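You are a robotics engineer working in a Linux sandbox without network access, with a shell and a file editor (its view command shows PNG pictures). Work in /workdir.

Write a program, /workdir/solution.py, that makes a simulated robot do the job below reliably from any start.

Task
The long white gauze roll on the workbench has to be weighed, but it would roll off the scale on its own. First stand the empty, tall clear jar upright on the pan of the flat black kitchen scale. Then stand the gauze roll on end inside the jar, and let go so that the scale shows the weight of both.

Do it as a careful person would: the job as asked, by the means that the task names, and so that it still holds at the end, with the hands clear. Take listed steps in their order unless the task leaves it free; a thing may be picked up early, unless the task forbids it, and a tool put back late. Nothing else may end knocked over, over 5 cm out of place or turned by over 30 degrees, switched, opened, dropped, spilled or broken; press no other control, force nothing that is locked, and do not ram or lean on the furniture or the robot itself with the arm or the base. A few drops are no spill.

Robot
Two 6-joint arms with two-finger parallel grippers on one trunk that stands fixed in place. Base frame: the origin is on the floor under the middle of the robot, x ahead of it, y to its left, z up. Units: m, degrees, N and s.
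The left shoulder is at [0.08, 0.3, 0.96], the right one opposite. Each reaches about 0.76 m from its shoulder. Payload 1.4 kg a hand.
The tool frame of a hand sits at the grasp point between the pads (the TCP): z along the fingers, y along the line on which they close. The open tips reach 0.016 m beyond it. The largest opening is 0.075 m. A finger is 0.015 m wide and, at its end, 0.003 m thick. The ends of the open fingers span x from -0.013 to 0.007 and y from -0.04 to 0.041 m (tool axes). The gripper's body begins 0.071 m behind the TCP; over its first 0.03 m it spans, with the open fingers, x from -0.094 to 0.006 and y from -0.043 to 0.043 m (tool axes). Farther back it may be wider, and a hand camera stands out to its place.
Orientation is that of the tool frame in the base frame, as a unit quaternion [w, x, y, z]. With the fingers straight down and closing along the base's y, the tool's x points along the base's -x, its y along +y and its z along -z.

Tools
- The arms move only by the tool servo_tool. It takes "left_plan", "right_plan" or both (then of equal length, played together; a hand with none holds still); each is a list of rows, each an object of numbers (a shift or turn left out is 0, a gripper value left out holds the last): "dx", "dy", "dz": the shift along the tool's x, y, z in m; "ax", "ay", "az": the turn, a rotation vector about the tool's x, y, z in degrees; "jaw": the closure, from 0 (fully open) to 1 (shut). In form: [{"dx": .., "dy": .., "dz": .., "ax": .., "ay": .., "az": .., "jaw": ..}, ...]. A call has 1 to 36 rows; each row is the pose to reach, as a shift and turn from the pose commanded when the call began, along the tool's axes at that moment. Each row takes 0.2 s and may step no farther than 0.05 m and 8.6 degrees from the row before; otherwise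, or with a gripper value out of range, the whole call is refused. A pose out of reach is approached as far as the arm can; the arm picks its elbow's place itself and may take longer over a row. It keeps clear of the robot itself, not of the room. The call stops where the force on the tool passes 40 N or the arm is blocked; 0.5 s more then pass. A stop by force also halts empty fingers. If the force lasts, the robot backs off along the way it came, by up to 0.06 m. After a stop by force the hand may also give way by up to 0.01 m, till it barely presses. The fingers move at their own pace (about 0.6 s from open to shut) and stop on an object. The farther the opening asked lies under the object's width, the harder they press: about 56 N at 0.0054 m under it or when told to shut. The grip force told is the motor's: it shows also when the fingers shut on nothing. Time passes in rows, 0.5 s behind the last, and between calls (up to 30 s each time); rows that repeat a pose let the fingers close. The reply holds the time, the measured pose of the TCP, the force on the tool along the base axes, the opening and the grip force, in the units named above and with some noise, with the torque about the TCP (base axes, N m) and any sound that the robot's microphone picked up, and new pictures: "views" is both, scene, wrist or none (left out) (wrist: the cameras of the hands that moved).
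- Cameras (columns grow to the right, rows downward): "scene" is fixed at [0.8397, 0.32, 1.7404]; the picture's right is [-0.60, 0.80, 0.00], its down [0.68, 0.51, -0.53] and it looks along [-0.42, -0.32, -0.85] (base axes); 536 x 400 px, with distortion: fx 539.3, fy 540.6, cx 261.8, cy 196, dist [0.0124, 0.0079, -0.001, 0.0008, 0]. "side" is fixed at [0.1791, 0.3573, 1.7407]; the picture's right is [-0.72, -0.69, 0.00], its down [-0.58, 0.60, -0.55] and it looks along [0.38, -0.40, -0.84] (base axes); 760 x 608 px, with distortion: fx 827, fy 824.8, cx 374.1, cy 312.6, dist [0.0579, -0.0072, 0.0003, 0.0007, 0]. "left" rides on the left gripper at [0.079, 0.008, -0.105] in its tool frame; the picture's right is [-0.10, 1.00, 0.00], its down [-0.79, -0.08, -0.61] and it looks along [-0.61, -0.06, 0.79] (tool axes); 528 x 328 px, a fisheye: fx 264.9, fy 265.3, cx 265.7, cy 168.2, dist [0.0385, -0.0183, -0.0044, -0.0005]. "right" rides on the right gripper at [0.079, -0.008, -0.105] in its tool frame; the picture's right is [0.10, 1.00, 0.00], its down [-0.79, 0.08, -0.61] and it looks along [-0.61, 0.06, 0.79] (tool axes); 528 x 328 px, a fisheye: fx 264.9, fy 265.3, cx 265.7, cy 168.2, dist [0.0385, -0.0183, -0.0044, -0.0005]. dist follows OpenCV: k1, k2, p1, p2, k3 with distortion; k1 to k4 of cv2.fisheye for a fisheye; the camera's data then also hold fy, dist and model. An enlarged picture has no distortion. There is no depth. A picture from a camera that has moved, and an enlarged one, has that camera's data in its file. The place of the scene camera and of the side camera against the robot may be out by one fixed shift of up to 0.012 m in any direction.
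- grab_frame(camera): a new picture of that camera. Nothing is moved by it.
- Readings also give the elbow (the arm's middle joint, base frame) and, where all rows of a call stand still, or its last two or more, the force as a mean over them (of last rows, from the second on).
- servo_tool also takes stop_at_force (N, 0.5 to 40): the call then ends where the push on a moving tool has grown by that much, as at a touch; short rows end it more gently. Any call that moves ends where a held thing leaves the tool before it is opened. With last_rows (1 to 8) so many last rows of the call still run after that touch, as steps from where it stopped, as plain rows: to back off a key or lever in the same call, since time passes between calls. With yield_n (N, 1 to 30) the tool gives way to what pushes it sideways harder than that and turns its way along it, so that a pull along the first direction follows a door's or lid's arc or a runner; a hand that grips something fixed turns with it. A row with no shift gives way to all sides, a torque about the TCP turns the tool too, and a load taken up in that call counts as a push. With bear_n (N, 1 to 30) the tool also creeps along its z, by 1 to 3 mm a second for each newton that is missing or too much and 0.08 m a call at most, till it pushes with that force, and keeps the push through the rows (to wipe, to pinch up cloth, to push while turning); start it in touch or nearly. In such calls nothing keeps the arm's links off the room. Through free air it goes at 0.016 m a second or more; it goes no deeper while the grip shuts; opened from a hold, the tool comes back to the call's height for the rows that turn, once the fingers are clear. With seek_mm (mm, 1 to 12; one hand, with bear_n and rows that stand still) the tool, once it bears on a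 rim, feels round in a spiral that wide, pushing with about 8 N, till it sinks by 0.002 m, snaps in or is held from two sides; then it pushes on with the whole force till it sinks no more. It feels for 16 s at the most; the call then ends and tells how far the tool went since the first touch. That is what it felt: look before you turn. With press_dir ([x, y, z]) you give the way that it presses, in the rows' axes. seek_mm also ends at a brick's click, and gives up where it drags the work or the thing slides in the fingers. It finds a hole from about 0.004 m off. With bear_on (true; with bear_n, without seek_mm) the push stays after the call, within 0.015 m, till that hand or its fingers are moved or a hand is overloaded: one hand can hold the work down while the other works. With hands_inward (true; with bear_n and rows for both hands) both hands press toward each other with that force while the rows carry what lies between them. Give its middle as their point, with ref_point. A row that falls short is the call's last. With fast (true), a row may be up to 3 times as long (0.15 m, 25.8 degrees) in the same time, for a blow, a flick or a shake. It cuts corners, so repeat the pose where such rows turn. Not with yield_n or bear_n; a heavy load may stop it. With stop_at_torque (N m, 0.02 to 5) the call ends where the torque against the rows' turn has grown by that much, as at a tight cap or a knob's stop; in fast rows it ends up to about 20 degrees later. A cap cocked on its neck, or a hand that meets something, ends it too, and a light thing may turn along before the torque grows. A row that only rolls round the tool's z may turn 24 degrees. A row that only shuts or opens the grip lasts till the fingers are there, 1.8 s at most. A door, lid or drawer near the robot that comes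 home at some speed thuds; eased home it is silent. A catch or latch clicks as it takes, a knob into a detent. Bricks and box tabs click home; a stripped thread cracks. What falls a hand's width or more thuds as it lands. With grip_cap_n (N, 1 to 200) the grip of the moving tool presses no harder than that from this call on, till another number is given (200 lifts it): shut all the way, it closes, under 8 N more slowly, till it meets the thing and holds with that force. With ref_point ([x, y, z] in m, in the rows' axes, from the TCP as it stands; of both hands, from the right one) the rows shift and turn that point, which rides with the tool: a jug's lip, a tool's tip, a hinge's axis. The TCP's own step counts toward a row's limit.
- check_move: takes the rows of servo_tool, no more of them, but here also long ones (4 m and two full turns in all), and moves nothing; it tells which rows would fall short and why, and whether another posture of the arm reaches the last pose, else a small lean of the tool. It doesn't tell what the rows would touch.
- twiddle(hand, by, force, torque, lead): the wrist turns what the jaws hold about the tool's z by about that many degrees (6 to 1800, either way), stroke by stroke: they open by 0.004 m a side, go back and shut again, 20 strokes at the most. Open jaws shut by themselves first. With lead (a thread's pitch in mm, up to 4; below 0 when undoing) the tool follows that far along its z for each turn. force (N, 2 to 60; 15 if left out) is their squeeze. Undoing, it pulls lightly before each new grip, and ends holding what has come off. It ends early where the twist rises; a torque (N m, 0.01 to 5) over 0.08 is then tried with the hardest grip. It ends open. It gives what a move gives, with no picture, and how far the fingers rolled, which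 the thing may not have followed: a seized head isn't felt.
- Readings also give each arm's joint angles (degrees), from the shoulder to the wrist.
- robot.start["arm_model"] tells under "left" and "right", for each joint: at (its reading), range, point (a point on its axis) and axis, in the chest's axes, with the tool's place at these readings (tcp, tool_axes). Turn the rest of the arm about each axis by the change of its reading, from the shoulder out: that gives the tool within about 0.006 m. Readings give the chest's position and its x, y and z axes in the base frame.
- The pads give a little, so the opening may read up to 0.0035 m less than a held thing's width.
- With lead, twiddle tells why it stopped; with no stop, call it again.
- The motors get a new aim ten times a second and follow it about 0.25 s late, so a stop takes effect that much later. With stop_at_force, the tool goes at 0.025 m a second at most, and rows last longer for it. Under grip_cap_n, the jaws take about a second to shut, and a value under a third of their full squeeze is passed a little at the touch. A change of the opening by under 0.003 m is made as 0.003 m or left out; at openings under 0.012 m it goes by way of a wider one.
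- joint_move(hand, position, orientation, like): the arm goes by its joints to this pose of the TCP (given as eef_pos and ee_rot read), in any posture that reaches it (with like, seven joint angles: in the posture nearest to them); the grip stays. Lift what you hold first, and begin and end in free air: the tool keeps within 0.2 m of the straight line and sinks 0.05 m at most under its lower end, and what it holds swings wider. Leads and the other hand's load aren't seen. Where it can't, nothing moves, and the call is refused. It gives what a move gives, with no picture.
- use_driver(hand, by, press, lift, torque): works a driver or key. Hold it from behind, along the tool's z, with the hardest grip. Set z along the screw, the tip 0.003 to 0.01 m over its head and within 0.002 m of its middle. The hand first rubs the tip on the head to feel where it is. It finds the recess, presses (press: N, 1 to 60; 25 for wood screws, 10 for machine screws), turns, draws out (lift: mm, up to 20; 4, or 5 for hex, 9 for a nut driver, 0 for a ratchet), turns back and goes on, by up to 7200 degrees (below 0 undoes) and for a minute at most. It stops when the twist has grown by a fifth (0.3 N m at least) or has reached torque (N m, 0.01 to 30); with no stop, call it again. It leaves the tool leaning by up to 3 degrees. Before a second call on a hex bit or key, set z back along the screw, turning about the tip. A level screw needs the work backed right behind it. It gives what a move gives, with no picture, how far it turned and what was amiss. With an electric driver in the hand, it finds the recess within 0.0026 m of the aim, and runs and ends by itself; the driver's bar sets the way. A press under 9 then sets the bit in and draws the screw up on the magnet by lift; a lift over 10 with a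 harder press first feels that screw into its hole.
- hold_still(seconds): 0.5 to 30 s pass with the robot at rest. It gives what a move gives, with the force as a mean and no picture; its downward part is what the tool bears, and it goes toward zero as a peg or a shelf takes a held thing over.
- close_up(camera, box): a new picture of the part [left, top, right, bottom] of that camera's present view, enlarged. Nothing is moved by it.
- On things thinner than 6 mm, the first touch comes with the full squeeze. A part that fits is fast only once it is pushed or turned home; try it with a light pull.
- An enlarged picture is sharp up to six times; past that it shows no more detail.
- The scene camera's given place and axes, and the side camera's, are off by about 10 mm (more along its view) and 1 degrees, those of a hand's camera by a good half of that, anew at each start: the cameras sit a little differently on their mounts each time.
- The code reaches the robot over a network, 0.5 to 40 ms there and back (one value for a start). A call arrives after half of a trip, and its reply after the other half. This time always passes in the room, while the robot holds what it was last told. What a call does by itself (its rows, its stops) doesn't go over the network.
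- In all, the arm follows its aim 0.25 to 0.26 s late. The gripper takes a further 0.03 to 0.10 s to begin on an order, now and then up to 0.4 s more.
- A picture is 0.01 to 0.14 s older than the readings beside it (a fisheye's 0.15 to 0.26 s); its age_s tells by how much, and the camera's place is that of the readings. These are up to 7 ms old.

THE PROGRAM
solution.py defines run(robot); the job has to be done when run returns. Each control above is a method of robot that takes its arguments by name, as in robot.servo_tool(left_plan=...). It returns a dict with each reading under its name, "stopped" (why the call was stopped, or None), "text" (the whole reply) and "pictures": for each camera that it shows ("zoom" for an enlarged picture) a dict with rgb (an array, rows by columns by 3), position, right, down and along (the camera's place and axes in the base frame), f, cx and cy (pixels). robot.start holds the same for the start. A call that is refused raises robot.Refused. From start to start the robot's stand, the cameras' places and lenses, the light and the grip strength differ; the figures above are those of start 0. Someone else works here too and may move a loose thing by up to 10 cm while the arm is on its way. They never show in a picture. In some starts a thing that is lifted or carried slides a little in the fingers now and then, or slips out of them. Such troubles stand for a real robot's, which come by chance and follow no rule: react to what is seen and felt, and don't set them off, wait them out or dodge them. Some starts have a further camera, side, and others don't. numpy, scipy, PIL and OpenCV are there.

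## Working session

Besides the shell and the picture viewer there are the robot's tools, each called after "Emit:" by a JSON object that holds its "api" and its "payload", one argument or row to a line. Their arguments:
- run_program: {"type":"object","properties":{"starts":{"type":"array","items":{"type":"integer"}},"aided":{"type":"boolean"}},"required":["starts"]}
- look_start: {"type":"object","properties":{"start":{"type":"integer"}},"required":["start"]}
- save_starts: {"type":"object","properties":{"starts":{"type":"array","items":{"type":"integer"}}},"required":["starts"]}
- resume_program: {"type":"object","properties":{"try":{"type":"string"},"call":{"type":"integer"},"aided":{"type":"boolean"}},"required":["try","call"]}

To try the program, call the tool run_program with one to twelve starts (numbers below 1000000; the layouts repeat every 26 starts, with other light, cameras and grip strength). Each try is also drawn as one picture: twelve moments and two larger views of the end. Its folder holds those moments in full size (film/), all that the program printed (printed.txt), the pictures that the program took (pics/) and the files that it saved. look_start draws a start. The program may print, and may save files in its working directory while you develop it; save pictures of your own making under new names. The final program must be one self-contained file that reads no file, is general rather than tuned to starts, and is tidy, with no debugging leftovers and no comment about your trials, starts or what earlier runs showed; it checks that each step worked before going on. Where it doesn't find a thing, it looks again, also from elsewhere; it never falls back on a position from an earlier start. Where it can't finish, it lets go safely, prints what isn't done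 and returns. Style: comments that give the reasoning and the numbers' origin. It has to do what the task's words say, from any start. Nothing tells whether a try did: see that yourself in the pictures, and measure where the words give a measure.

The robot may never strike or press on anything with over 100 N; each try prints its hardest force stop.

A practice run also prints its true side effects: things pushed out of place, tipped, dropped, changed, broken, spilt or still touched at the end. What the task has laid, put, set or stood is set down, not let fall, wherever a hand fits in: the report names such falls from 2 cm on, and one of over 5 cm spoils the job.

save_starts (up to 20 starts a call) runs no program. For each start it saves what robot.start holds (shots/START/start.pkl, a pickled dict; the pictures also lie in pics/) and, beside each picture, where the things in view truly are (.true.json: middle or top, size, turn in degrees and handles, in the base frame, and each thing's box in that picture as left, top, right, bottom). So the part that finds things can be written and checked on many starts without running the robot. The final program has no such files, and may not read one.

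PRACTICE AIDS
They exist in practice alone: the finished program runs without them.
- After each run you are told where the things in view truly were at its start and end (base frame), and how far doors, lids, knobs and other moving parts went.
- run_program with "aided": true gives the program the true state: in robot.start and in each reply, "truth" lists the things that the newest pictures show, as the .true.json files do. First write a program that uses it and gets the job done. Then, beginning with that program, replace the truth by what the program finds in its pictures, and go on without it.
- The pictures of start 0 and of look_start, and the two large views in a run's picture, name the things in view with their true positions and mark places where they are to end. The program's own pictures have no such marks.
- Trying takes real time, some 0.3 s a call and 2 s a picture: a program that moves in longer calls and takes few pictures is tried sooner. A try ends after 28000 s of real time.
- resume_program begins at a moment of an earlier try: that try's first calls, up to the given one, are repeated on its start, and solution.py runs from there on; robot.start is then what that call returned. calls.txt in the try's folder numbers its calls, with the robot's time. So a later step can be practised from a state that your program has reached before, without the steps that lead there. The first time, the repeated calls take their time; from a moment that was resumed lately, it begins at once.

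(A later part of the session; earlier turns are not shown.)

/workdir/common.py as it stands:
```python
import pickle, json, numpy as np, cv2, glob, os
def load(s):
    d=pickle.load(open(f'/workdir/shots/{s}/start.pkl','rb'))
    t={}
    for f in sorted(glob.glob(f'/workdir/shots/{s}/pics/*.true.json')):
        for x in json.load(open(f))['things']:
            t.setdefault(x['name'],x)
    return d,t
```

View /workdir/v/scene0.jpg

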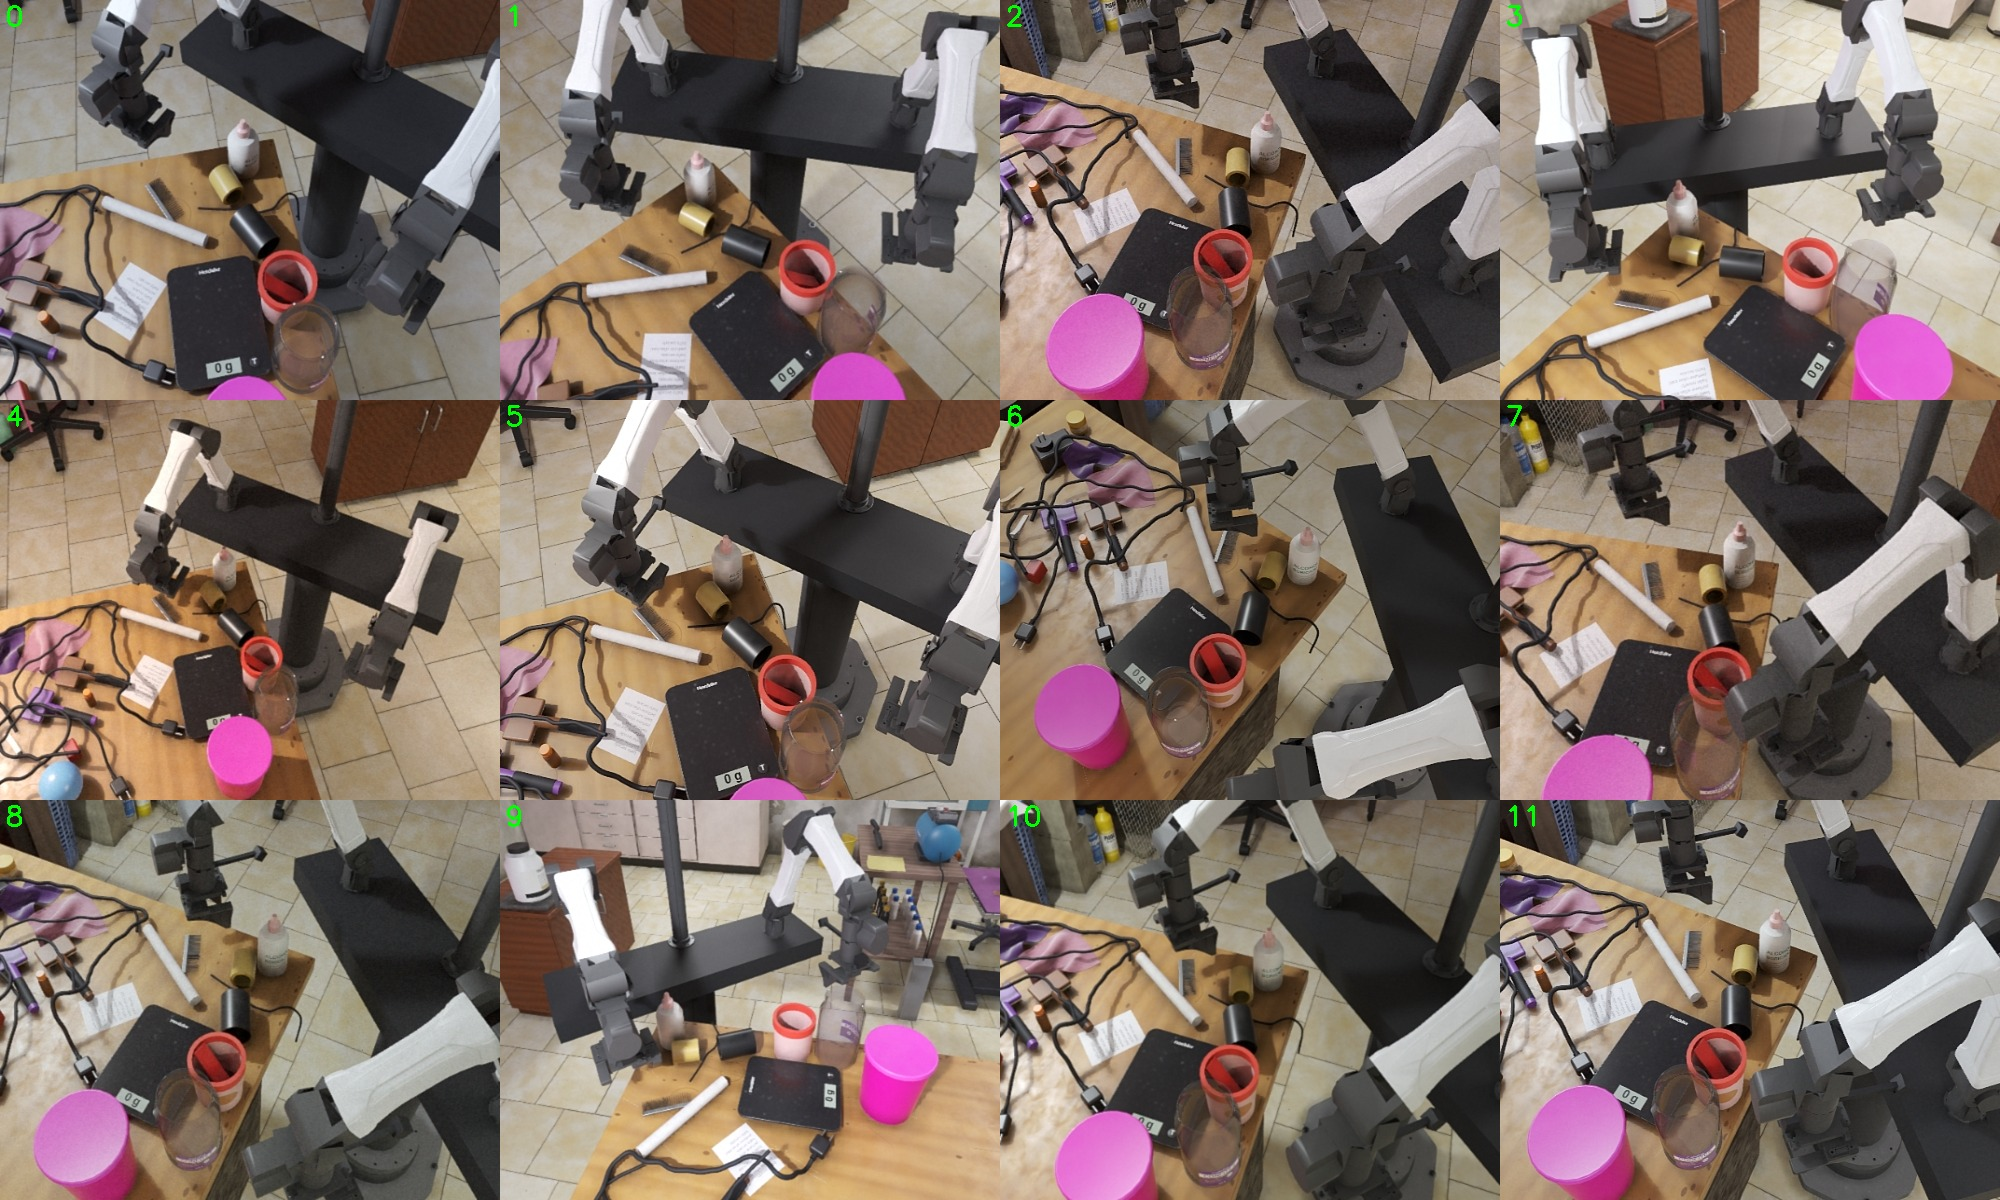

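View /workdir/v/side0.jpg

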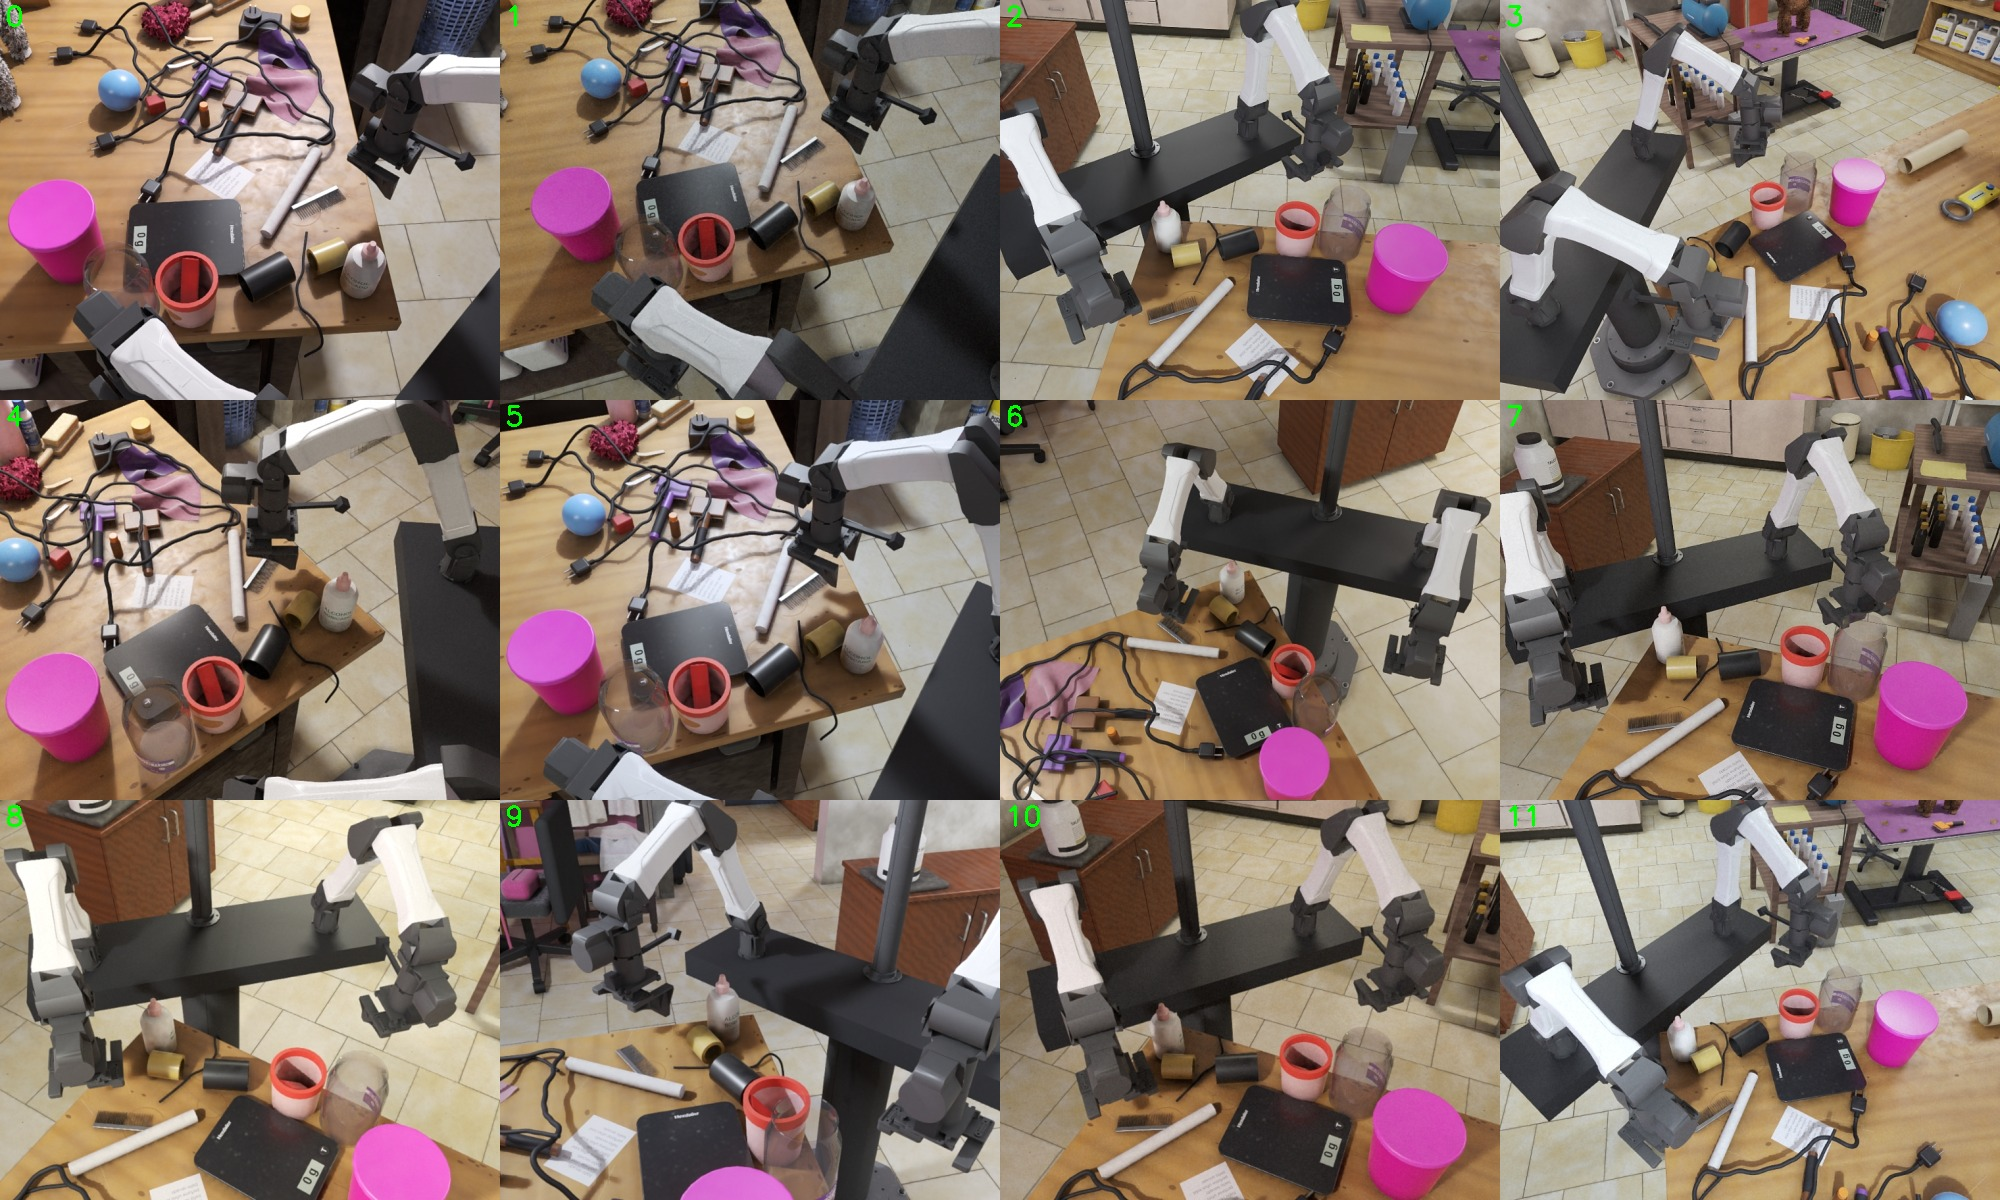

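```bash
cd /workdir; cat > lib0.py <<'E'
import numpy as np, cv2, pickle, time
from scipy.spatial.transform import Rotation as Rot
def pose(r,h):
    w,x,y,z=r[h+'_ee_rot']
    return np.array(r[h+'_eef_pos'],float), Rot.from_quat([x,y,z,w]).as_matrix()
def axes(z,y):
    z=np.array(z,float);z/=np.linalg.norm(z);y=np.array(y,float);y=y-z*(y@z);y/=np.linalg.norm(y)
    return np.column_stack([np.cross(y,z),y,z])
def project(c,P):
    P=np.atleast_2d(np.array(P,float))
    Rm=np.array([c['right'],c['down'],c['along']])
    q=(P-c['position'])@Rm.T
    return np.column_stack([q[:,0]/q[:,2]*c['f']+c['cx'],q[:,1]/q[:,2]*c.get('fy',c['f'])+c['cy']])
class B:
    def __init__(s,robot):
        s.robot=robot;s.r=robot.start;s.log=[]
    def keep(s,r,tag=''):
        if 'left_eef_pos' in r: s.r=r
        s.log.append((tag,{k:v for k,v in r.items()}))
        return r
    def move(s,h,p,R=None,step=0.04,jaw=None,views='none',tag='',**kw):
        p0,R0=pose(s.r,h)
        if R is None:R=R0
        d=R0.T@(np.array(p)-p0);a=Rot.from_matrix(R0.T@R).as_rotvec(degrees=True)
        n=int(max(1,np.ceil(np.linalg.norm(d)/step),np.ceil(np.linalg.norm(a)/7.5)))
        rows=[]
        for i in range(1,n+1):
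            t=i/n
            row=dict(zip(['dx','dy','dz','ax','ay','az'],map(float,list(d*t)+list(a*t))))
            if jaw is not None: row['jaw']=jaw
            rows.append(row)
        r=s.robot.servo_tool(**{h+'_plan':rows},views=views,**kw)
        s.keep(r,tag)
        p1,R1=pose(r,h)
        print(tag,h,'err',np.round((p1-p)*1000,1),np.round(Rot.from_matrix(R1@R.T).as_rotvec(degrees=True),1),'stop',r['stopped'],'F',r[h+'_contact_force'],'q',r[h+'_joint angles'],'open',r[h+'_opening'],r[h+'_gripper_force'],'t',r['clock'])
        return r
    def zoom(s,cam,P,half,tag=''):
        c=s.robot.start['pictures'][cam]
        u,v=project(c,P)[0];w=half*c['f']/np.linalg.norm(np.array(P)-c['position'])
        H,W=c['rgb'].shape[:2]
        box=[int(max(0,u-w)),int(max(0,v-w)),int(min(W,u+w)),int(min(H,v+w))]
        r=s.robot.close_up(camera=cam,box=box)
        s.log.append((tag,dict(r)))
        return r
    def save(s):
        pickle.dump(s.log,open('log.pkl','wb'))
E
cat lib0.py > solution.py; cat >> solution.py <<'E'
def run(robot):
    b=B(robot)
    T={t['name']:t for t in robot.start['truth']} if isinstance(robot.start['truth'],list) else robot.start['truth']
    print(type(robot.start['truth']), list(T))
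    print([m for m in dir(robot) if not m.startswith('_')])
    J=np.array(T['clear jar']['centre']);G=np.array(T['gauze roll']['centre']);S=np.array(T['kitchen scale pan']['top'])
    for cam in ['scene','side']:
        r=b.zoom(cam,J,0.12,'jar');print(r['text']);print({k:(v if k!='rgb' else v.shape) for k,v in r['pictures']['zoom'].items()}, list(r))
        b.zoom(cam,S,0.16,'scale');b.zoom(cam,G,0.16,'roll')
    D=axes([0,0,-1],[0,1,0])
    r=b.move('left',[0.40,0.3,1.10],D,tag='up')
    print(r['text'])
    b.move('left',[J[0]-0.03,J[1],1.12],D,views='both',tag='over')
    r=b.move('left',[J[0]-0.03,J[1],1.05],D,views='wrist',tag='over2')
    r=robot.close_up(camera='left',box=[150,60,380,300]);b.keep(r,'z');print(r['text']);print({k:(v if k!='rgb' else v.shape) for k,v in r['pictures']['zoom'].items()})
    b.move('right',[0.40,-0.3,1.05],D,tag='up')
    b.move('right',[G[0],G[1],1.02],axes([0,0,-1],[-1,0,0]),views='wrist',tag='overroll')
    b.move('right',[G[0],G[1],1.02],axes([0,0,-1],[1,0,0]) if False else D,views='wrist',tag='overroll')
    b.move('right',[G[0],G[1],1.02],axes([0,0,-1],[1,0,0]),views='wrist',tag='overroll')
    b.save()
E
```

```text
(no output)
```

Emit:
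{"api": "run_program", "payload": {
  "starts": [3],
  "aided": true
}}

```text
start 3: the program ran to its end; ended at 7 s after 14 calls; force stops 0; side effects: none; picture: runs/003_start3/film.png
truly, at the start (base frame, m): clear jar middle [0.59, 0.181, 0.906], turned -147.0 degrees; kitchen scale pan top [0.598, 0.002, 0.838], turned 133.0 degrees; gauze roll middle [0.519, -0.206, 0.833], turned -80.0 degrees; steel comb middle [0.464, -0.221, 0.823], turned -112.0 degrees; tape roll middle [0.375, -0.121, 0.845], turned -118.0 degrees; alcohol bottle middle [0.306, -0.121, 0.894], turned 178.0 degrees; pink tub middle [0.514, 0.104, 0.872], turned -147.0 degrees; red spatula middle [0.516, 0.102, 0.874], turned -147.0 degrees; thin flex middle [0.361, -0.041, 0.812]; dryer nozzle middle [0.436, -0.012, 0.849], turned -110.0 degrees; kitchen scale tare button middle [0.637, 0.113, 0.839], slid to -0.0 (shut 0.0, open 0.002); old receipt middle [0.667, -0.15, 0.82], its own corners [[0.605, -0.109, 0.82], [0.61, -0.198, 0.82], [0.73, -0.192, 0.82], [0.725, -0.102, 0.82]], 100% lying open; black flex middle [0.719, -0.362, 0.853]; mauve rag middle [0.715, -0.428, 0.827], its own corners [[0.627, -0.361, 0.824], [0.657, -0.524, 0.821], [0.805, -0.468, 0.824], [0.78, -0.348, 0.823]], 81% lying open; pin brush middle [0.731, -0.268, 0.836], turned -72.0 degrees; black transformer middle [0.489, 0.044, 0.662], turned -137.0 degrees
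truly, at the end (base frame, m): clear jar middle [0.59, 0.181, 0.906], turned -147.0 degrees; kitchen scale pan top [0.598, 0.002, 0.838], turned 133.0 degrees; gauze roll middle [0.519, -0.206, 0.833], turned -80.0 degrees; steel comb middle [0.464, -0.221, 0.823], turned -112.0 degrees; tape roll middle [0.375, -0.121, 0.845], turned -118.0 degrees; alcohol bottle middle [0.306, -0.121, 0.894], turned 178.0 degrees; red spatula middle [0.516, 0.102, 0.874], turned -147.0 degrees; pink tub middle [0.514, 0.104, 0.872], turned -147.0 degrees; dryer nozzle middle [0.436, -0.012, 0.849], turned -110.0 degrees; thin flex middle [0.361, -0.041, 0.812]; old receipt middle [0.667, -0.15, 0.82], its own corners [[0.605, -0.109, 0.82], [0.61, -0.198, 0.82], [0.73, -0.192, 0.82], [0.725, -0.102, 0.82]], 100% lying open; kitchen scale tare button middle [0.637, 0.113, 0.839], slid to -0.0 (shut 0.0, open 0.002); black flex middle [0.719, -0.362, 0.853]; pin brush middle [0.731, -0.268, 0.836], turned -72.0 degrees; mauve rag middle [0.715, -0.428, 0.827], its own corners [[0.627, -0.361, 0.824], [0.657, -0.524, 0.821], [0.805, -0.468, 0.824], [0.78, -0.348, 0.823]], 81% lying open; magenta tub middle [0.751, 0.171, 0.898], turned -137.0 degrees
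truly, parts that move: kitchen scale tare button slides from 0 (shut) to 2 (open) mm: -0 at the start, -0 to -0 on the way, -0 at the end
0.701 , -0.7024]), 'along': array([-0.122 ,  0.6917, -0.7118]), 'f': 2727.6, 'cx': 46.4, 'cy': 449.0, 'age_s': 0.053, 'rgb': (607, 760, 3)} ['stopped', 'text', '5.01 times; it has an f, cx and cy of its own', 'truth', 'pictures']
up left err [ -5.4   3.2 -93.5] [0.3 0.7 0.1] stop None F [-4.9, -0.4, -2.9] q [-0.4, 25.5, 0.0, 67.2, 87.9, 90.3, -0.3] open 0.0749 0.1 t 1.6
clock: 1.6
left_eef_pos: [0.3946, 0.3032, 1.0065]
left_ee_rot: [-0.006, -0.001, 1.0, 0.003]
left_contact_force: [-4.9, -0.4, -2.9]
left_moment: [0.03, -0.04, 0.01]
left_opening: 0.0749
left_gripper_force: 0.1
left_joint angles: [-0.4, 25.5, 0.0, 67.2, 87.9, 90.3, -0.3]
left_elbow: [0.1941, 0.301, 1.1981]
left hand out of reach, approached as far as the arm can: row 4 (row 4: joint 4 at its end (1 is at the shoulder); short by 0.022 m and 0.0 degrees)
right_eef_pos: [0.3962, -0.3011, 0.8841]
right_ee_rot: [-0.001, 0.0, 1.0, 0.003]
right_contact_force: [0.1, -0.5, -0.1]
right_moment: [-0.02, -0.01, 0.01]
right_opening: 0.0749
right_gripper_force: 0.0
right_joint angles: [-0.4, 26.8, 0.0, 93.4, 59.9, 89.6, -0.3]
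right_elbow: [0.199, -0.3012, 1.1961]
left joints allow a turn about the tool's z of: [120.0, -120.0]
chest position: [0.0, -0.0002, 0.9599]
chest axes: [[1.0, 0.0, 0.0], [0.0, 1.0, 0.0], [0.0, 0.0, 1.0]]
over left err [-164.1  121.1 -113.5] [0.3 0.2 0.1] stop None F [-1.7, 0.5, -2.6] q [-0.2, 25.5, 0.0, 67.2, 87.5, 90.3, -0.1] open 0.0749 0.1 t 2.3
over2 left err [-160.9  118.8  -40.6] [ 0.3 -0.5  0. ] stop None F [-6.9, 0.4, -4.5] q [0.2, 25.6, 0.0, 66.2, 87.7, 90.3, 0.2] open 0.0749 0.1 t 3.1
1.93 times; it has an f, cx and cy of its own
{'position': array([0.3197, 0.3063, 1.114 ]), 'right': array([0.0958, 0.9953, 0.0069]), 'down': array([ 0.7819, -0.0796,  0.6184]), 'along': array([ 0.616 , -0.0539, -0.7859]), 'f': 511.3, 'cx': 265.6, 'cy': 233.9, 'age_s': 0.24, 'rgb': (528, 528, 3)}
up right err [ -3.4  -0.3 -41. ] [ 0.5 -0.1  0. ] stop None F [-10.1, 0.0, -4.3] q [-0.2, 25.4, 0.0, 66.7, 87.8, 89.6, -0.3] open 0.0749 0.1 t 4.5
overroll right err [-118.4  -90.   -11.1] [  0.5   0.  -86.9] stop None F [1.0, 0.2, 0.6] q [0.8, 26.2, 0.0, 65.6, 87.9, 89.7, -2.3] open 0.0749 0.0 t 5.2
overroll right err [-114.7  -88.   -12.1] [ 0.2 -0.6  3.3] stop None F [4.8, -1.5, 1.2] q [1.2, 26.8, 0.0, 64.8, 87.8, 89.8, -2.2] open 0.0749 0.1 t 5.9
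overroll right err [-108.7  -81.8  -13. ] [-0.5 -1.1 86.4] stop None F [-6.1, -0.8, -2.0] q [1.3, 27.9, 0.0, 63.3, 87.8, 89.7, 4.9] open 0.0749 0.1 t 6.9
```

```bash
cd /workdir; ls -R runs/003_start3 | head -60; cat runs/003_start3/calls.txt; head -c 1500 runs/003_start3/printed.txt; python3 -c "
import pickle,cv2,numpy as np
L=pickle.load(open('runs/003_start3/log.pkl','rb'))
ims=[r['pictures']['zoom']['rgb'][:,:,::-1] for t,r in L[:6]]
print([i.shape for i in ims])
ims=[cv2.resize(i,(int(i.shape[1]*520/i.shape[0]),520)) for i in ims]
a=np.hstack(ims[:3]);b=np.hstack(ims[3:]);w=max(a.shape[1],b.shape[1])
cv2.imwrite('v/a.jpg',np.vstack([np.pad(x,((0,0),(0,w-x.shape[1]),(0,0))) for x in (a,b)]),[1,92])
"
```

```text
runs/003_start3:
calls.txt
film
film.png
log.pkl
pics
printed.txt
solution.py

runs/003_start3/film:
00_0s.png
01_0s.png
02_0s.png
03_2s.png
04_2s.png
05_2s.png
06_2s.png
07_2s.png
08_2s.png
09_7s.png
10_7s.png
11_7s.png

runs/003_start3/pics:
000_left.json
000_left.png
000_right.json
000_right.png
000_scene.json
000_scene.png
000_side.json
000_side.png
001_zoom.json
001_zoom.png
002_zoom.json
002_zoom.png
003_zoom.json
003_zoom.png
004_zoom.json
004_zoom.png
005_zoom.json
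005_zoom.png
006_zoom.json
006_zoom.png
008_left.json
008_left.png
008_scene.json
008_scene.png
009_left.json
009_left.png
010_zoom.json
010_zoom.png
012_right.json
012_right.png
013_right.json
013_right.png
014_right.json
014_right.png
1 0.1 s close_up
2 0.1 s close_up
3 0.1 s close_up
4 0.1 s close_up
5 0.2 s close_up
6 0.2 s close_up
7 1.6 s servo_tool
8 2.3 s servo_tool
9 3.1 s servo_tool
10 3.1 s close_up
11 4.5 s servo_tool
12 5.2 s servo_tool
13 5.9 s servo_tool
14 6.9 s servo_tool
<class 'list'> ['clear jar', 'kitchen scale pan', 'gauze roll', 'steel comb', 'tape roll', 'alcohol bottle', 'pink tub', 'red spatula', 'thin flex', 'dryer nozzle', 'kitchen scale tare button', 'old receipt', 'black flex', 'mauve rag', 'pin brush', 'black transformer']
['Refused', 'start']
2.92 times; it has an f, cx and cy of its own
{'position': array([ 1.0737, -0.1255,  1.6256]), 'right': array([0.1903, 0.9817, 0.    ]), 'down': array([ 0.6539, -0.1268, -0.7459]), 'along': array([-0.7323,  0.1419, -0.6661]), 'f': 1522.7, 'cx': -92.1, 'cy': -116.6, 'age_s': 0.102, 'rgb': (396, 536, 3)} ['stopped', 'text', '2.92 times; it has an f, cx and cy of its own', 'truth', 'pictures']
5.01 times; it has an f, cx and cy of its own
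{'position': array([ 0.5974, -0.6176,  1.6244]), 'right': array([0.9848, 0.1737, 0.    ]), 'down': array([ 0.1236, -0.701 , -0.7024]), 'along': array([-0.122 ,  0.6917, -0.7118]), 'f': 2727.6, 'cx': 46.4, 'cy': 449.0, 'age_s': 0.053, 'rgb': (607, 760, 3)} ['stopped', 'text', '5.01 times; it has an f, cx and cy of its own', 'truth', 'pictures']
up left err [ -5.4   3.2 -93.5] [0.3 0.7 0.1] stop None F [-4.9, -0.4, -2.9] q [-0.4, 25.5, 0.0, 67.2, 87.9, 90.3, -0.3] open 0.0749 0.1 t 1.6
clock: 1.6
left_eef_pos: [0.3946, 0.3032, 1.0065]
left_ee_rot: [-0.006, -0.001, 1.0, 0.003]
left_contact_force: [-4.9, -0.4, -2.9]
left_moment: [0.03, -0.04, 0.01]
left_opening: 0.0749
left_gripper_force: 0.1
left_joint angles: [-0.4, 25.5, 0.0, 67.2, 87.9, 90.3, -0.3]
left_elbow[(396, 536, 3), (396, 536, 3), (396, 536, 3), (607, 760, 3), (607, 760, 3), (607, 760, 3)]
```

View /workdir/v/a.jpg

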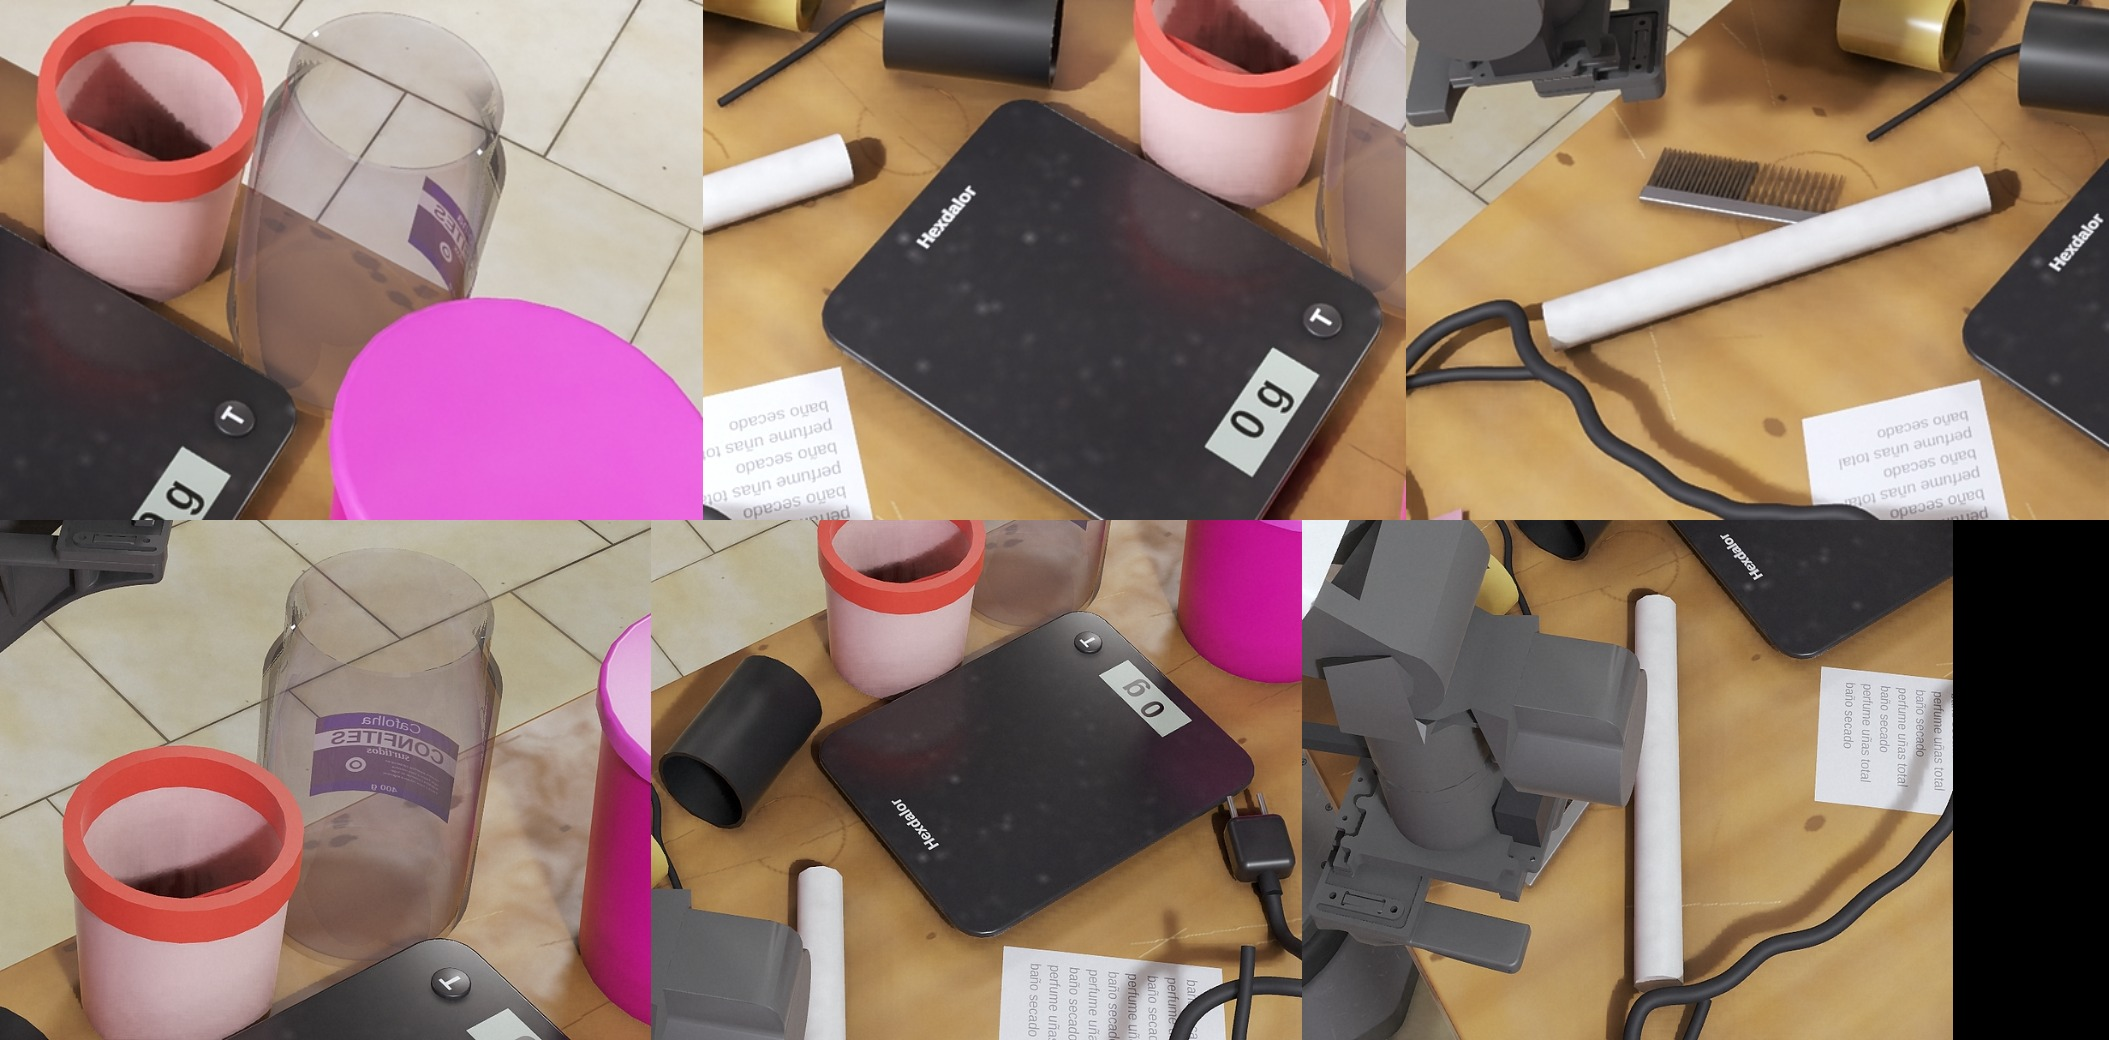

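```bash
cd /workdir; cat > kin.py <<'E'
import numpy as np
from scipy.spatial.transform import Rotation as Rot
def axes(z,y):
    z=np.array(z,float);z/=np.linalg.norm(z);y=np.array(y,float);y=y-z*(y@z);y/=np.linalg.norm(y)
    return np.column_stack([np.cross(y,z),y,z])
def rod(a,t):
    K=np.array([[0,-a[2],a[1]],[a[2],0,-a[0]],[-a[1],a[0],0]]);return np.eye(3)+np.sin(t)*K+(1-np.cos(t))*K@K
class Kin:
    def __init__(s,start,h):
        m=start['arm_model'][h];idx=[0,1,3,4,5,6];s.idx=idx
        c=np.array(start['chest position'])
        s.at=np.array(m['at'])[idx];s.lim=np.array(m['range'])[idx];s.pt=np.array(m['point'])[idx]+c
        s.ax=np.array(m['axis'])[idx];s.ax/=np.linalg.norm(s.ax,axis=1)[:,None]
        s.tcp=np.array(m['tcp'])+c;s.R=np.array(m['tool_axes']).T
    def fk(s,q,full=False):
        R=np.eye(3);t=np.zeros(3);P=[];A=[]
        for i in range(6):
            P.append(R@s.pt[i]+t);A.append(R@s.ax[i])
            Ri=rod(s.ax[i],np.radians(q[i]-s.at[i]))
            t=t+R@(s.pt[i]-Ri@s.pt[i]);R=R@Ri
        if full:return R@s.tcp+t,R@s.R,np.array(P),np.array(A)
        return R@s.tcp+t,R@s.R
    def ik(s,p,R,q0=None,clip=False):
        q=np.array(s.at if q0 is None else q0,float)
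        for it in range(60):
            p1,R1,P,A=s.fk(q,True)
            e=np.r_[p-p1,0.2*Rot.from_matrix(R@R1.T).as_rotvec()]
            if np.linalg.norm(e)<2e-4:return q
            J=np.vstack([np.cross(A,p1-P).T,0.2*A.T])
            d=np.linalg.solve(J.T@J+1e-4*np.eye(6),J.T@e)
            d=np.degrees(d);d*=min(1,20/np.abs(d).max())
            q=q+d
        return None
    def margin(s,q):
        return -99 if q is None else np.minimum(q-s.lim[:,0],s.lim[:,1]-q).min()
E
python3 -c "
from common import *;from kin import *
d,t=load(3);K=Kin(d,'left')
print(K.fk([-0.4, 25.5, 67.2, 87.9, 90.3, -0.3]))
print('margin for forward tilt of fingers; left arm; radial distance r, z')
for tilt in [0,15,30,45,60,90]:
  print('tilt',tilt)
  for z in [0.85,0.95,0.98,1.02,1.06,1.1,1.15,1.2,1.25,1.3]:
    o=[]
    for x in [0.35,0.4,0.45,0.5,0.55,0.6,0.65,0.7,0.75]:
        a=np.radians(tilt);q=K.ik(np.array([x,0.3,z]),axes([np.sin(a),0,-np.cos(a)],[0,1,0]))
        o.append('%4d'%K.margin(q))
    print(z,' '.join(o))
"
```

```text
(array([0.39462118, 0.30326151, 1.00674721]), array([[-0.99990239, -0.00178617, -0.01065851],
       [-0.00176872,  1.00000678,  0.00517745],
       [ 0.01064595,  0.00520182, -0.99991208]]))
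margin for forward tilt of fingers; left arm; radial distance r, z
tilt 0
0.85   39   34   27   17  -99  -99  -99  -99  -99
0.95   17   13    6  -99  -99  -99  -99  -99  -99
0.98   10    6   -1  -99  -99  -99  -99  -99  -99
1.02    1   -3  -16  -99  -99  -99  -99  -99  -99
1.06   -8  -15  -99  -99  -99  -99  -99  -99  -99
1.1  -21  -99  -99  -99  -99  -99  -99  -99  -99
1.15  -99  -99  -99  -99  -99  -99  -99  -99  -99
1.2  -99  -99  -99  -99  -99  -99  -99  -99  -99
1.25  -99  -99  -99  -99  -99  -99  -99  -99  -99
1.3  -99  -99  -99  -99  -99  -99  -99  -99  -99
tilt 15
0.85   47   54   50   44   35  -99  -99  -99  -99
0.95   33   32   29   23   10  -99  -99  -99  -99
0.98   26   25   22   15  -99  -99  -99  -99  -99
1.02   17   16   12    3  -99  -99  -99  -99  -99
1.06    8    6    0  -99  -99  -99  -99  -99  -99
1.1   -1   -5  -99  -99  -99  -99  -99  -99  -99
1.15  -18  -99  -99  -99  -99  -99  -99  -99  -99
1.2  -99  -99  -99  -99  -99  -99  -99  -99  -99
1.25  -99  -99  -99  -99  -99  -99  -99  -99  -99
1.3  -99  -99  -99  -99  -99  -99  -99  -99  -99
tilt 30
0.85   32   43   55   69   63   55   38  -99  -99
0.95   49   51   51   48   43   33  -99  -99  -99
0.98   43   44   44   41   36   24  -99  -99  -99
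1.02   34   35   35   32   25  -99  -99  -99  -99
1.06   25   26   25   21   11  -99  -99  -99  -99
1.1   16   16   14    8  -99  -99  -99  -99  -99
1.15    3    2   -4  -99  -99  -99  -99  -99  -99
1.2  -14  -99  -99  -99  -99  -99  -99  -99  -99
1.25  -99  -99  -99  -99  -99  -99  -99  -99  -99
1.3  -99  -99  -99  -99  -99  -99  -99  -99  -99
tilt 45
0.85   17   27   38   51   64   79   70   48  -99
0.95   34   42   52   63   70   65   57  -99  -99
0.98   40   48   57   66   63   58   50  -99  -99
1.02   50   55   57   57   54   49   36  -99  -99
1.06   42   46   48   47   45   38  -99  -99  -99
1.1   34   37   38   38   34   23  -99  -99  -99
1.15   23   25   26   24   14  -99  -99  -99  -99
1.2   10   12   10  -99  -99  -99  -99  -99  -99
1.25   -7  -99  -99  -99  -99  -99  -99  -99  -99
1.3  -99  -99  -99  -99  -99  -99  -99  -99  -99
tilt 60
0.85    2   13   24   36   49   61   68   65   51
0.95   19   26   35   46   57   71   85   66   34
0.98   26   32   40   50   62   75   81   61   17
1.02   35   40   48   57   69   79   74   51  -99
1.06   44   49   57   66   72   70   64   35  -99
1.1   52   58   62   63   63   60   51  -99  -99
1.15   42   47   50   52   51   46  -99  -99  -99
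1.2   32   36   39   39   36  -99  -99  -99  -99
1.25   20   23   24   21  -99  -99  -99  -99  -99
1.3    3    0  -99  -99  -99  -99  -99  -99  -99
tilt 90
0.85  -82  -50  -30  -17   -6    2   12   21   32
0.95   -9    0    9   12   16   22   28   35   44
0.98   -3    3   13   22   24   28   34   40   49
1.02    5   10   18   28   35   38   42   48   55
1.06   14   18   25   34   44   47   50   55   63
1.1   23   26   32   40   50   56   59   63   61
1.15   34   38   43   50   60   67   70   72   48
1.2   39   50   55   62   71   79   76   58   19
1.25   45   54   64   74   84   76   61   34  -99
1.3   51   60   69   72   71   57   34  -99  -99
```

```bash
cd /workdir; cat > an1.py <<'E'
from common import *;from kin import *
def tool(az,tilt):
    a=np.radians(az);t=np.radians(tilt)
    return axes([np.sin(t)*np.cos(a),np.sin(t)*np.sin(a),-np.cos(t)],[-np.sin(a),np.cos(a),0])
for s in [0,3,6,13,24]:
    d,t=load(s);K=Kin(d,'left')
    for name,c,z in [('jar',t['clear jar']['centre'],0.98),('jar+.04',t['clear jar']['centre'],1.02),('jar+.13',t['clear jar']['centre'],1.11),('pan',t['kitchen scale pan']['top'],1.0),('pan+.04',t['kitchen scale pan']['top'],1.04)]:
        az0=np.degrees(np.arctan2(c[1]-0.3,c[0]-0.06));o=[]
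        for side in (1,-1):
          for da in [-45,-30,-15,0,15,30,45]:
            for tilt in range(0,100,3):
                R=tool(az0+da,tilt);p=np.array([c[0],c[1],z])+side*0.041*R[:,1]
                if K.margin(K.ik(p,R))>12:break
            o.append(tilt)
        print(s,name,o)
E
python3 an1.py
```

```text
0 jar [45, 36, 30, 27, 27, 27, 27, 27, 27, 27, 27, 30, 36, 45]
0 jar+.04 [51, 42, 36, 33, 33, 33, 36, 36, 33, 33, 33, 36, 42, 51]
0 jar+.13 [66, 57, 51, 45, 45, 45, 51, 51, 45, 45, 45, 51, 57, 66]
0 pan [69, 57, 48, 45, 42, 45, 48, 48, 45, 42, 45, 48, 57, 69]
0 pan+.04 [72, 60, 54, 51, 48, 48, 54, 54, 48, 48, 51, 54, 60, 72]
3 jar [48, 39, 33, 30, 27, 27, 30, 30, 27, 27, 30, 33, 39, 48]
3 jar+.04 [54, 45, 39, 36, 33, 33, 36, 36, 33, 33, 36, 39, 45, 54]
3 jar+.13 [69, 57, 51, 48, 45, 48, 51, 51, 48, 45, 48, 51, 57, 69]
3 pan [69, 57, 51, 48, 45, 45, 51, 51, 45, 45, 48, 51, 57, 69]
3 pan+.04 [75, 63, 54, 51, 51, 51, 57, 57, 51, 51, 51, 54, 63, 75]
6 jar [54, 45, 39, 36, 33, 33, 36, 36, 33, 33, 36, 39, 45, 54]
6 jar+.04 [60, 51, 45, 39, 39, 39, 42, 42, 39, 39, 39, 45, 51, 60]
6 jar+.13 [75, 63, 57, 54, 51, 54, 57, 57, 54, 51, 54, 57, 63, 75]
6 pan [84, 69, 60, 57, 54, 54, 60, 60, 54, 54, 57, 60, 69, 84]
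6 pan+.04 [87, 72, 66, 60, 57, 60, 66, 66, 60, 57, 60, 66, 72, 87]
13 jar [30, 24, 21, 18, 18, 18, 18, 18, 18, 18, 18, 21, 24, 30]
13 jar+.04 [39, 30, 27, 24, 24, 24, 27, 27, 24, 24, 24, 27, 30, 39]
13 jar+.13 [54, 45, 42, 39, 39, 39, 45, 45, 39, 39, 39, 42, 45, 54]
13 pan [54, 42, 36, 33, 33, 33, 36, 36, 33, 33, 33, 36, 42, 54]
13 pan+.04 [60, 48, 42, 39, 39, 39, 42, 42, 39, 39, 39, 42, 48, 60]
24 jar [51, 42, 36, 33, 30, 30, 33, 33, 30, 30, 33, 36, 42, 51]
24 jar+.04 [57, 45, 39, 36, 36, 36, 39, 39, 36, 36, 36, 39, 45, 57]
24 jar+.13 [69, 60, 54, 51, 48, 48, 54, 54, 48, 48, 51, 54, 60, 69]
24 pan [69, 57, 48, 45, 45, 45, 48, 48, 45, 45, 45, 48, 57, 69]
24 pan+.04 [72, 60, 54, 51, 48, 51, 54, 54, 51, 48, 51, 54, 60, 72]
```

```bash
cd /workdir; cat kin.py > lib1.py; cat >> lib1.py <<'E'
import cv2,pickle,time
def tool(az,tilt):
    a=np.radians(az);t=np.radians(tilt)
    return axes([np.sin(t)*np.cos(a),np.sin(t)*np.sin(a),-np.cos(t)],[-np.sin(a),np.cos(a),0])
def pose(r,h):
    w,x,y,z=r[h+'_ee_rot']
    return np.array(r[h+'_eef_pos'],float), Rot.from_quat([x,y,z,w]).as_matrix()
def project(c,P):
    P=np.atleast_2d(np.array(P,float))
    Rm=np.array([c['right'],c['down'],c['along']])
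    q=(P-c['position'])@Rm.T
    return np.column_stack([q[:,0]/q[:,2]*c['f']+c['cx'],q[:,1]/q[:,2]*c.get('fy',c['f'])+c['cy']])
class B:
    def __init__(s,robot):
        s.robot=robot;s.r=robot.start;s.log=[('start',dict(robot.start))];s.K={h:Kin(robot.start,h) for h in('left','right')}
        s.T={};s.upd(robot.start);s.cams=robot.start['pictures']
    def upd(s,r):
        for t in r.get('truth',[]) or []: s.T[t['name']]=t
    def keep(s,r,tag=''):
        if 'left_eef_pos' in r: s.r=r
        s.upd(r)
        s.log.append((tag,{k:v for k,v in r.items()}))
        return r
    def q(s,h): return np.array(s.r[h+'_joint angles'])[[0,1,3,4,5,6]]
    def play(s,h,poses,jaw=None,views='none',tag='',hold=0,**kw):
        p0,R0=pose(s.r,h);rows=[]
        for p,R in poses+[poses[-1]]*hold:
            d=R0.T@(np.array(p)-p0);a=Rot.from_matrix(R0.T@R).as_rotvec(degrees=True)
            row=dict(zip(['dx','dy','dz','ax','ay','az'],map(float,list(d)+list(a))))
            if jaw is not None: row['jaw']=jaw
            rows.append(row)
        r=s.robot.servo_tool(**{h+'_plan':rows},views=views,**kw)
        s.keep(r,tag)
        p1,R1=pose(r,h)
        print(tag,h,'err',np.round((p1-p)*1000,1),np.round(Rot.from_matrix(R1@R.T).as_rotvec(degrees=True),1),'stop',r['stopped'],'F',r[h+'_contact_force'],'q',r[h+'_joint angles'],'open',r[h+'_opening'],r[h+'_gripper_force'],'t',r['clock'],[l for l in r['text'].split('\n') if 'reach' in l or 'sound' in l or 'heard' in l])
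        return r
    def move(s,h,p,R=None,step=0.04,**kw):
        p0,R0=pose(s.r,h);p=np.array(p)
        if R is None:R=R0
        a=Rot.from_matrix(R0.T@R).as_rotvec()
        n=int(max(1,np.ceil(np.linalg.norm(p-p0)/step),np.ceil(np.degrees(np.linalg.norm(a))/7.5)))
        return s.play(h,[(p0+(p-p0)*i/n,R0@Rot.from_rotvec(a*i/n).as_matrix()) for i in range(1,n+1)],**kw)
    def jmove(s,h,p,R,**kw):
        K=s.K[h];q0=s.q(h);q1=K.ik(np.array(p),R,q0)
        if q1 is None or K.margin(q1)<0: q1=K.ik(np.array(p),R)
        print('  margin',K.margin(q1))
        for n in range(1,37):
            P=[K.fk(q0+(q1-q0)*i/n) for i in range(n+1)]
            if all(np.linalg.norm(a[0]-b[0])<0.04 and Rot.from_matrix(a[1].T@b[1]).magnitude()<np.radians(7.5) for a,b in zip(P,P[1:])):break
        return s.play(h,P[1:],**kw)
    def zoom(s,cam,P,half,tag=''):
        c=s.cams[cam]
        u,v=project(c,P)[0];w=half*c['f']/np.linalg.norm(np.array(P)-c['position'])
        H,W=c['rgb'].shape[:2]
        box=[int(max(0,u-w)),int(max(0,v-w)),int(min(W,u+w)),int(min(H,v+w))]
        r=s.robot.close_up(camera=cam,box=box)
        return s.keep(r,tag)
    def save(s):
        pickle.dump(s.log,open('log.pkl','wb'))
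def az_of(h,p): return np.degrees(np.arctan2(p[1]-(0.3 if h=='left' else -0.3),p[0]-0.06))
E
cat lib1.py > solution.py; cat >> solution.py <<'E'
def run(robot):
    b=B(robot)
    try: go(b)
    finally: b.save()
def go(b):
    T=b.T;h='left';Z=np.array([0,0,1.])
    J=np.array(T['clear jar']['centre']);G=np.array(T['gauze roll']['centre']);S=np.array(T['kitchen scale pan']['top'])
    az=az_of(h,J);u=np.array([np.cos(np.radians(az)),np.sin(np.radians(az)),0])
    b.move(h,[0.36,0.3,1.02],tool(0,15),tag='up',views='wrist')
    top=np.array([J[0],J[1],0.992])
    b.jmove(h,top-0.12*u+0.10*Z,tool(az,25),tag='look1',views='wrist')
    b.jmove(h,top-0.06*u+0.06*Z,tool(az,30),tag='look2',views='wrist')
    R=tool(az,52);g=top+0.041*R[:,1]-0.008*Z
    b.jmove(h,g-0.08*R[:,2]+0.02*Z,R,tag='pre1',views='wrist',jaw=0.5)
    b.move(h,g-0.04*R[:,2]+0.015*Z,R,tag='pre2',views='wrist')
    for c in('scene','side'):b.zoom(c,top,0.08,'pre')
    b.move(h,g,R,step=0.015,tag='in',views='wrist')
    for c in('scene','side'):b.zoom(c,top,0.08,'in')
    b.move(h,pose(b.r,h)[0],tag='close',views='wrist',jaw=1.0,hold=4)
    for c in('scene','side'):b.zoom(c,top,0.08,'closed')
    print(T['clear jar'])
    b.move(h,g+0.04*Z,R,step=0.015,tag='lift',views='both')
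    print(T['clear jar'])
E
cat > show.py <<'E'
import sys,pickle,cv2,numpy as np
def sheet(ims,out,cols=3,H=400):
    ims=[cv2.resize(i,(int(i.shape[1]*H/i.shape[0]),H),interpolation=cv2.INTER_AREA if i.shape[0]>H else cv2.INTER_CUBIC) for i in ims]
    rows=[np.hstack(ims[i:i+cols]) for i in range(0,len(ims),cols)];w=max(r.shape[1] for r in rows)
    cv2.imwrite(out,np.vstack([np.pad(x,((0,0),(0,w-x.shape[1]),(0,0))) for x in rows]),[1,90])
if __name__=='__main__':
    L=pickle.load(open(sys.argv[1]+'/log.pkl','rb'));cams=sys.argv[2].split(',');ims=[]
    tags=sys.argv[5].split(',') if len(sys.argv)>5 else None
    for i,(t,r) in enumerate(L):
        if t=='start' or (tags and t not in tags):continue
        for c,p in (r.get('pictures') or {}).items():
            if c in cams:
                im=p['rgb'][:,:,::-1].copy();cv2.putText(im,f'{i} {t}',(5,22),0,0.7,(0,255,0),2);ims.append(im)
    sheet(ims,'/workdir/v/a.jpg',int(sys.argv[3]) if len(sys.argv)>3 else 3,int(sys.argv[4]) if len(sys.argv)>4 else 400)
E
```

```text
(no output)
```

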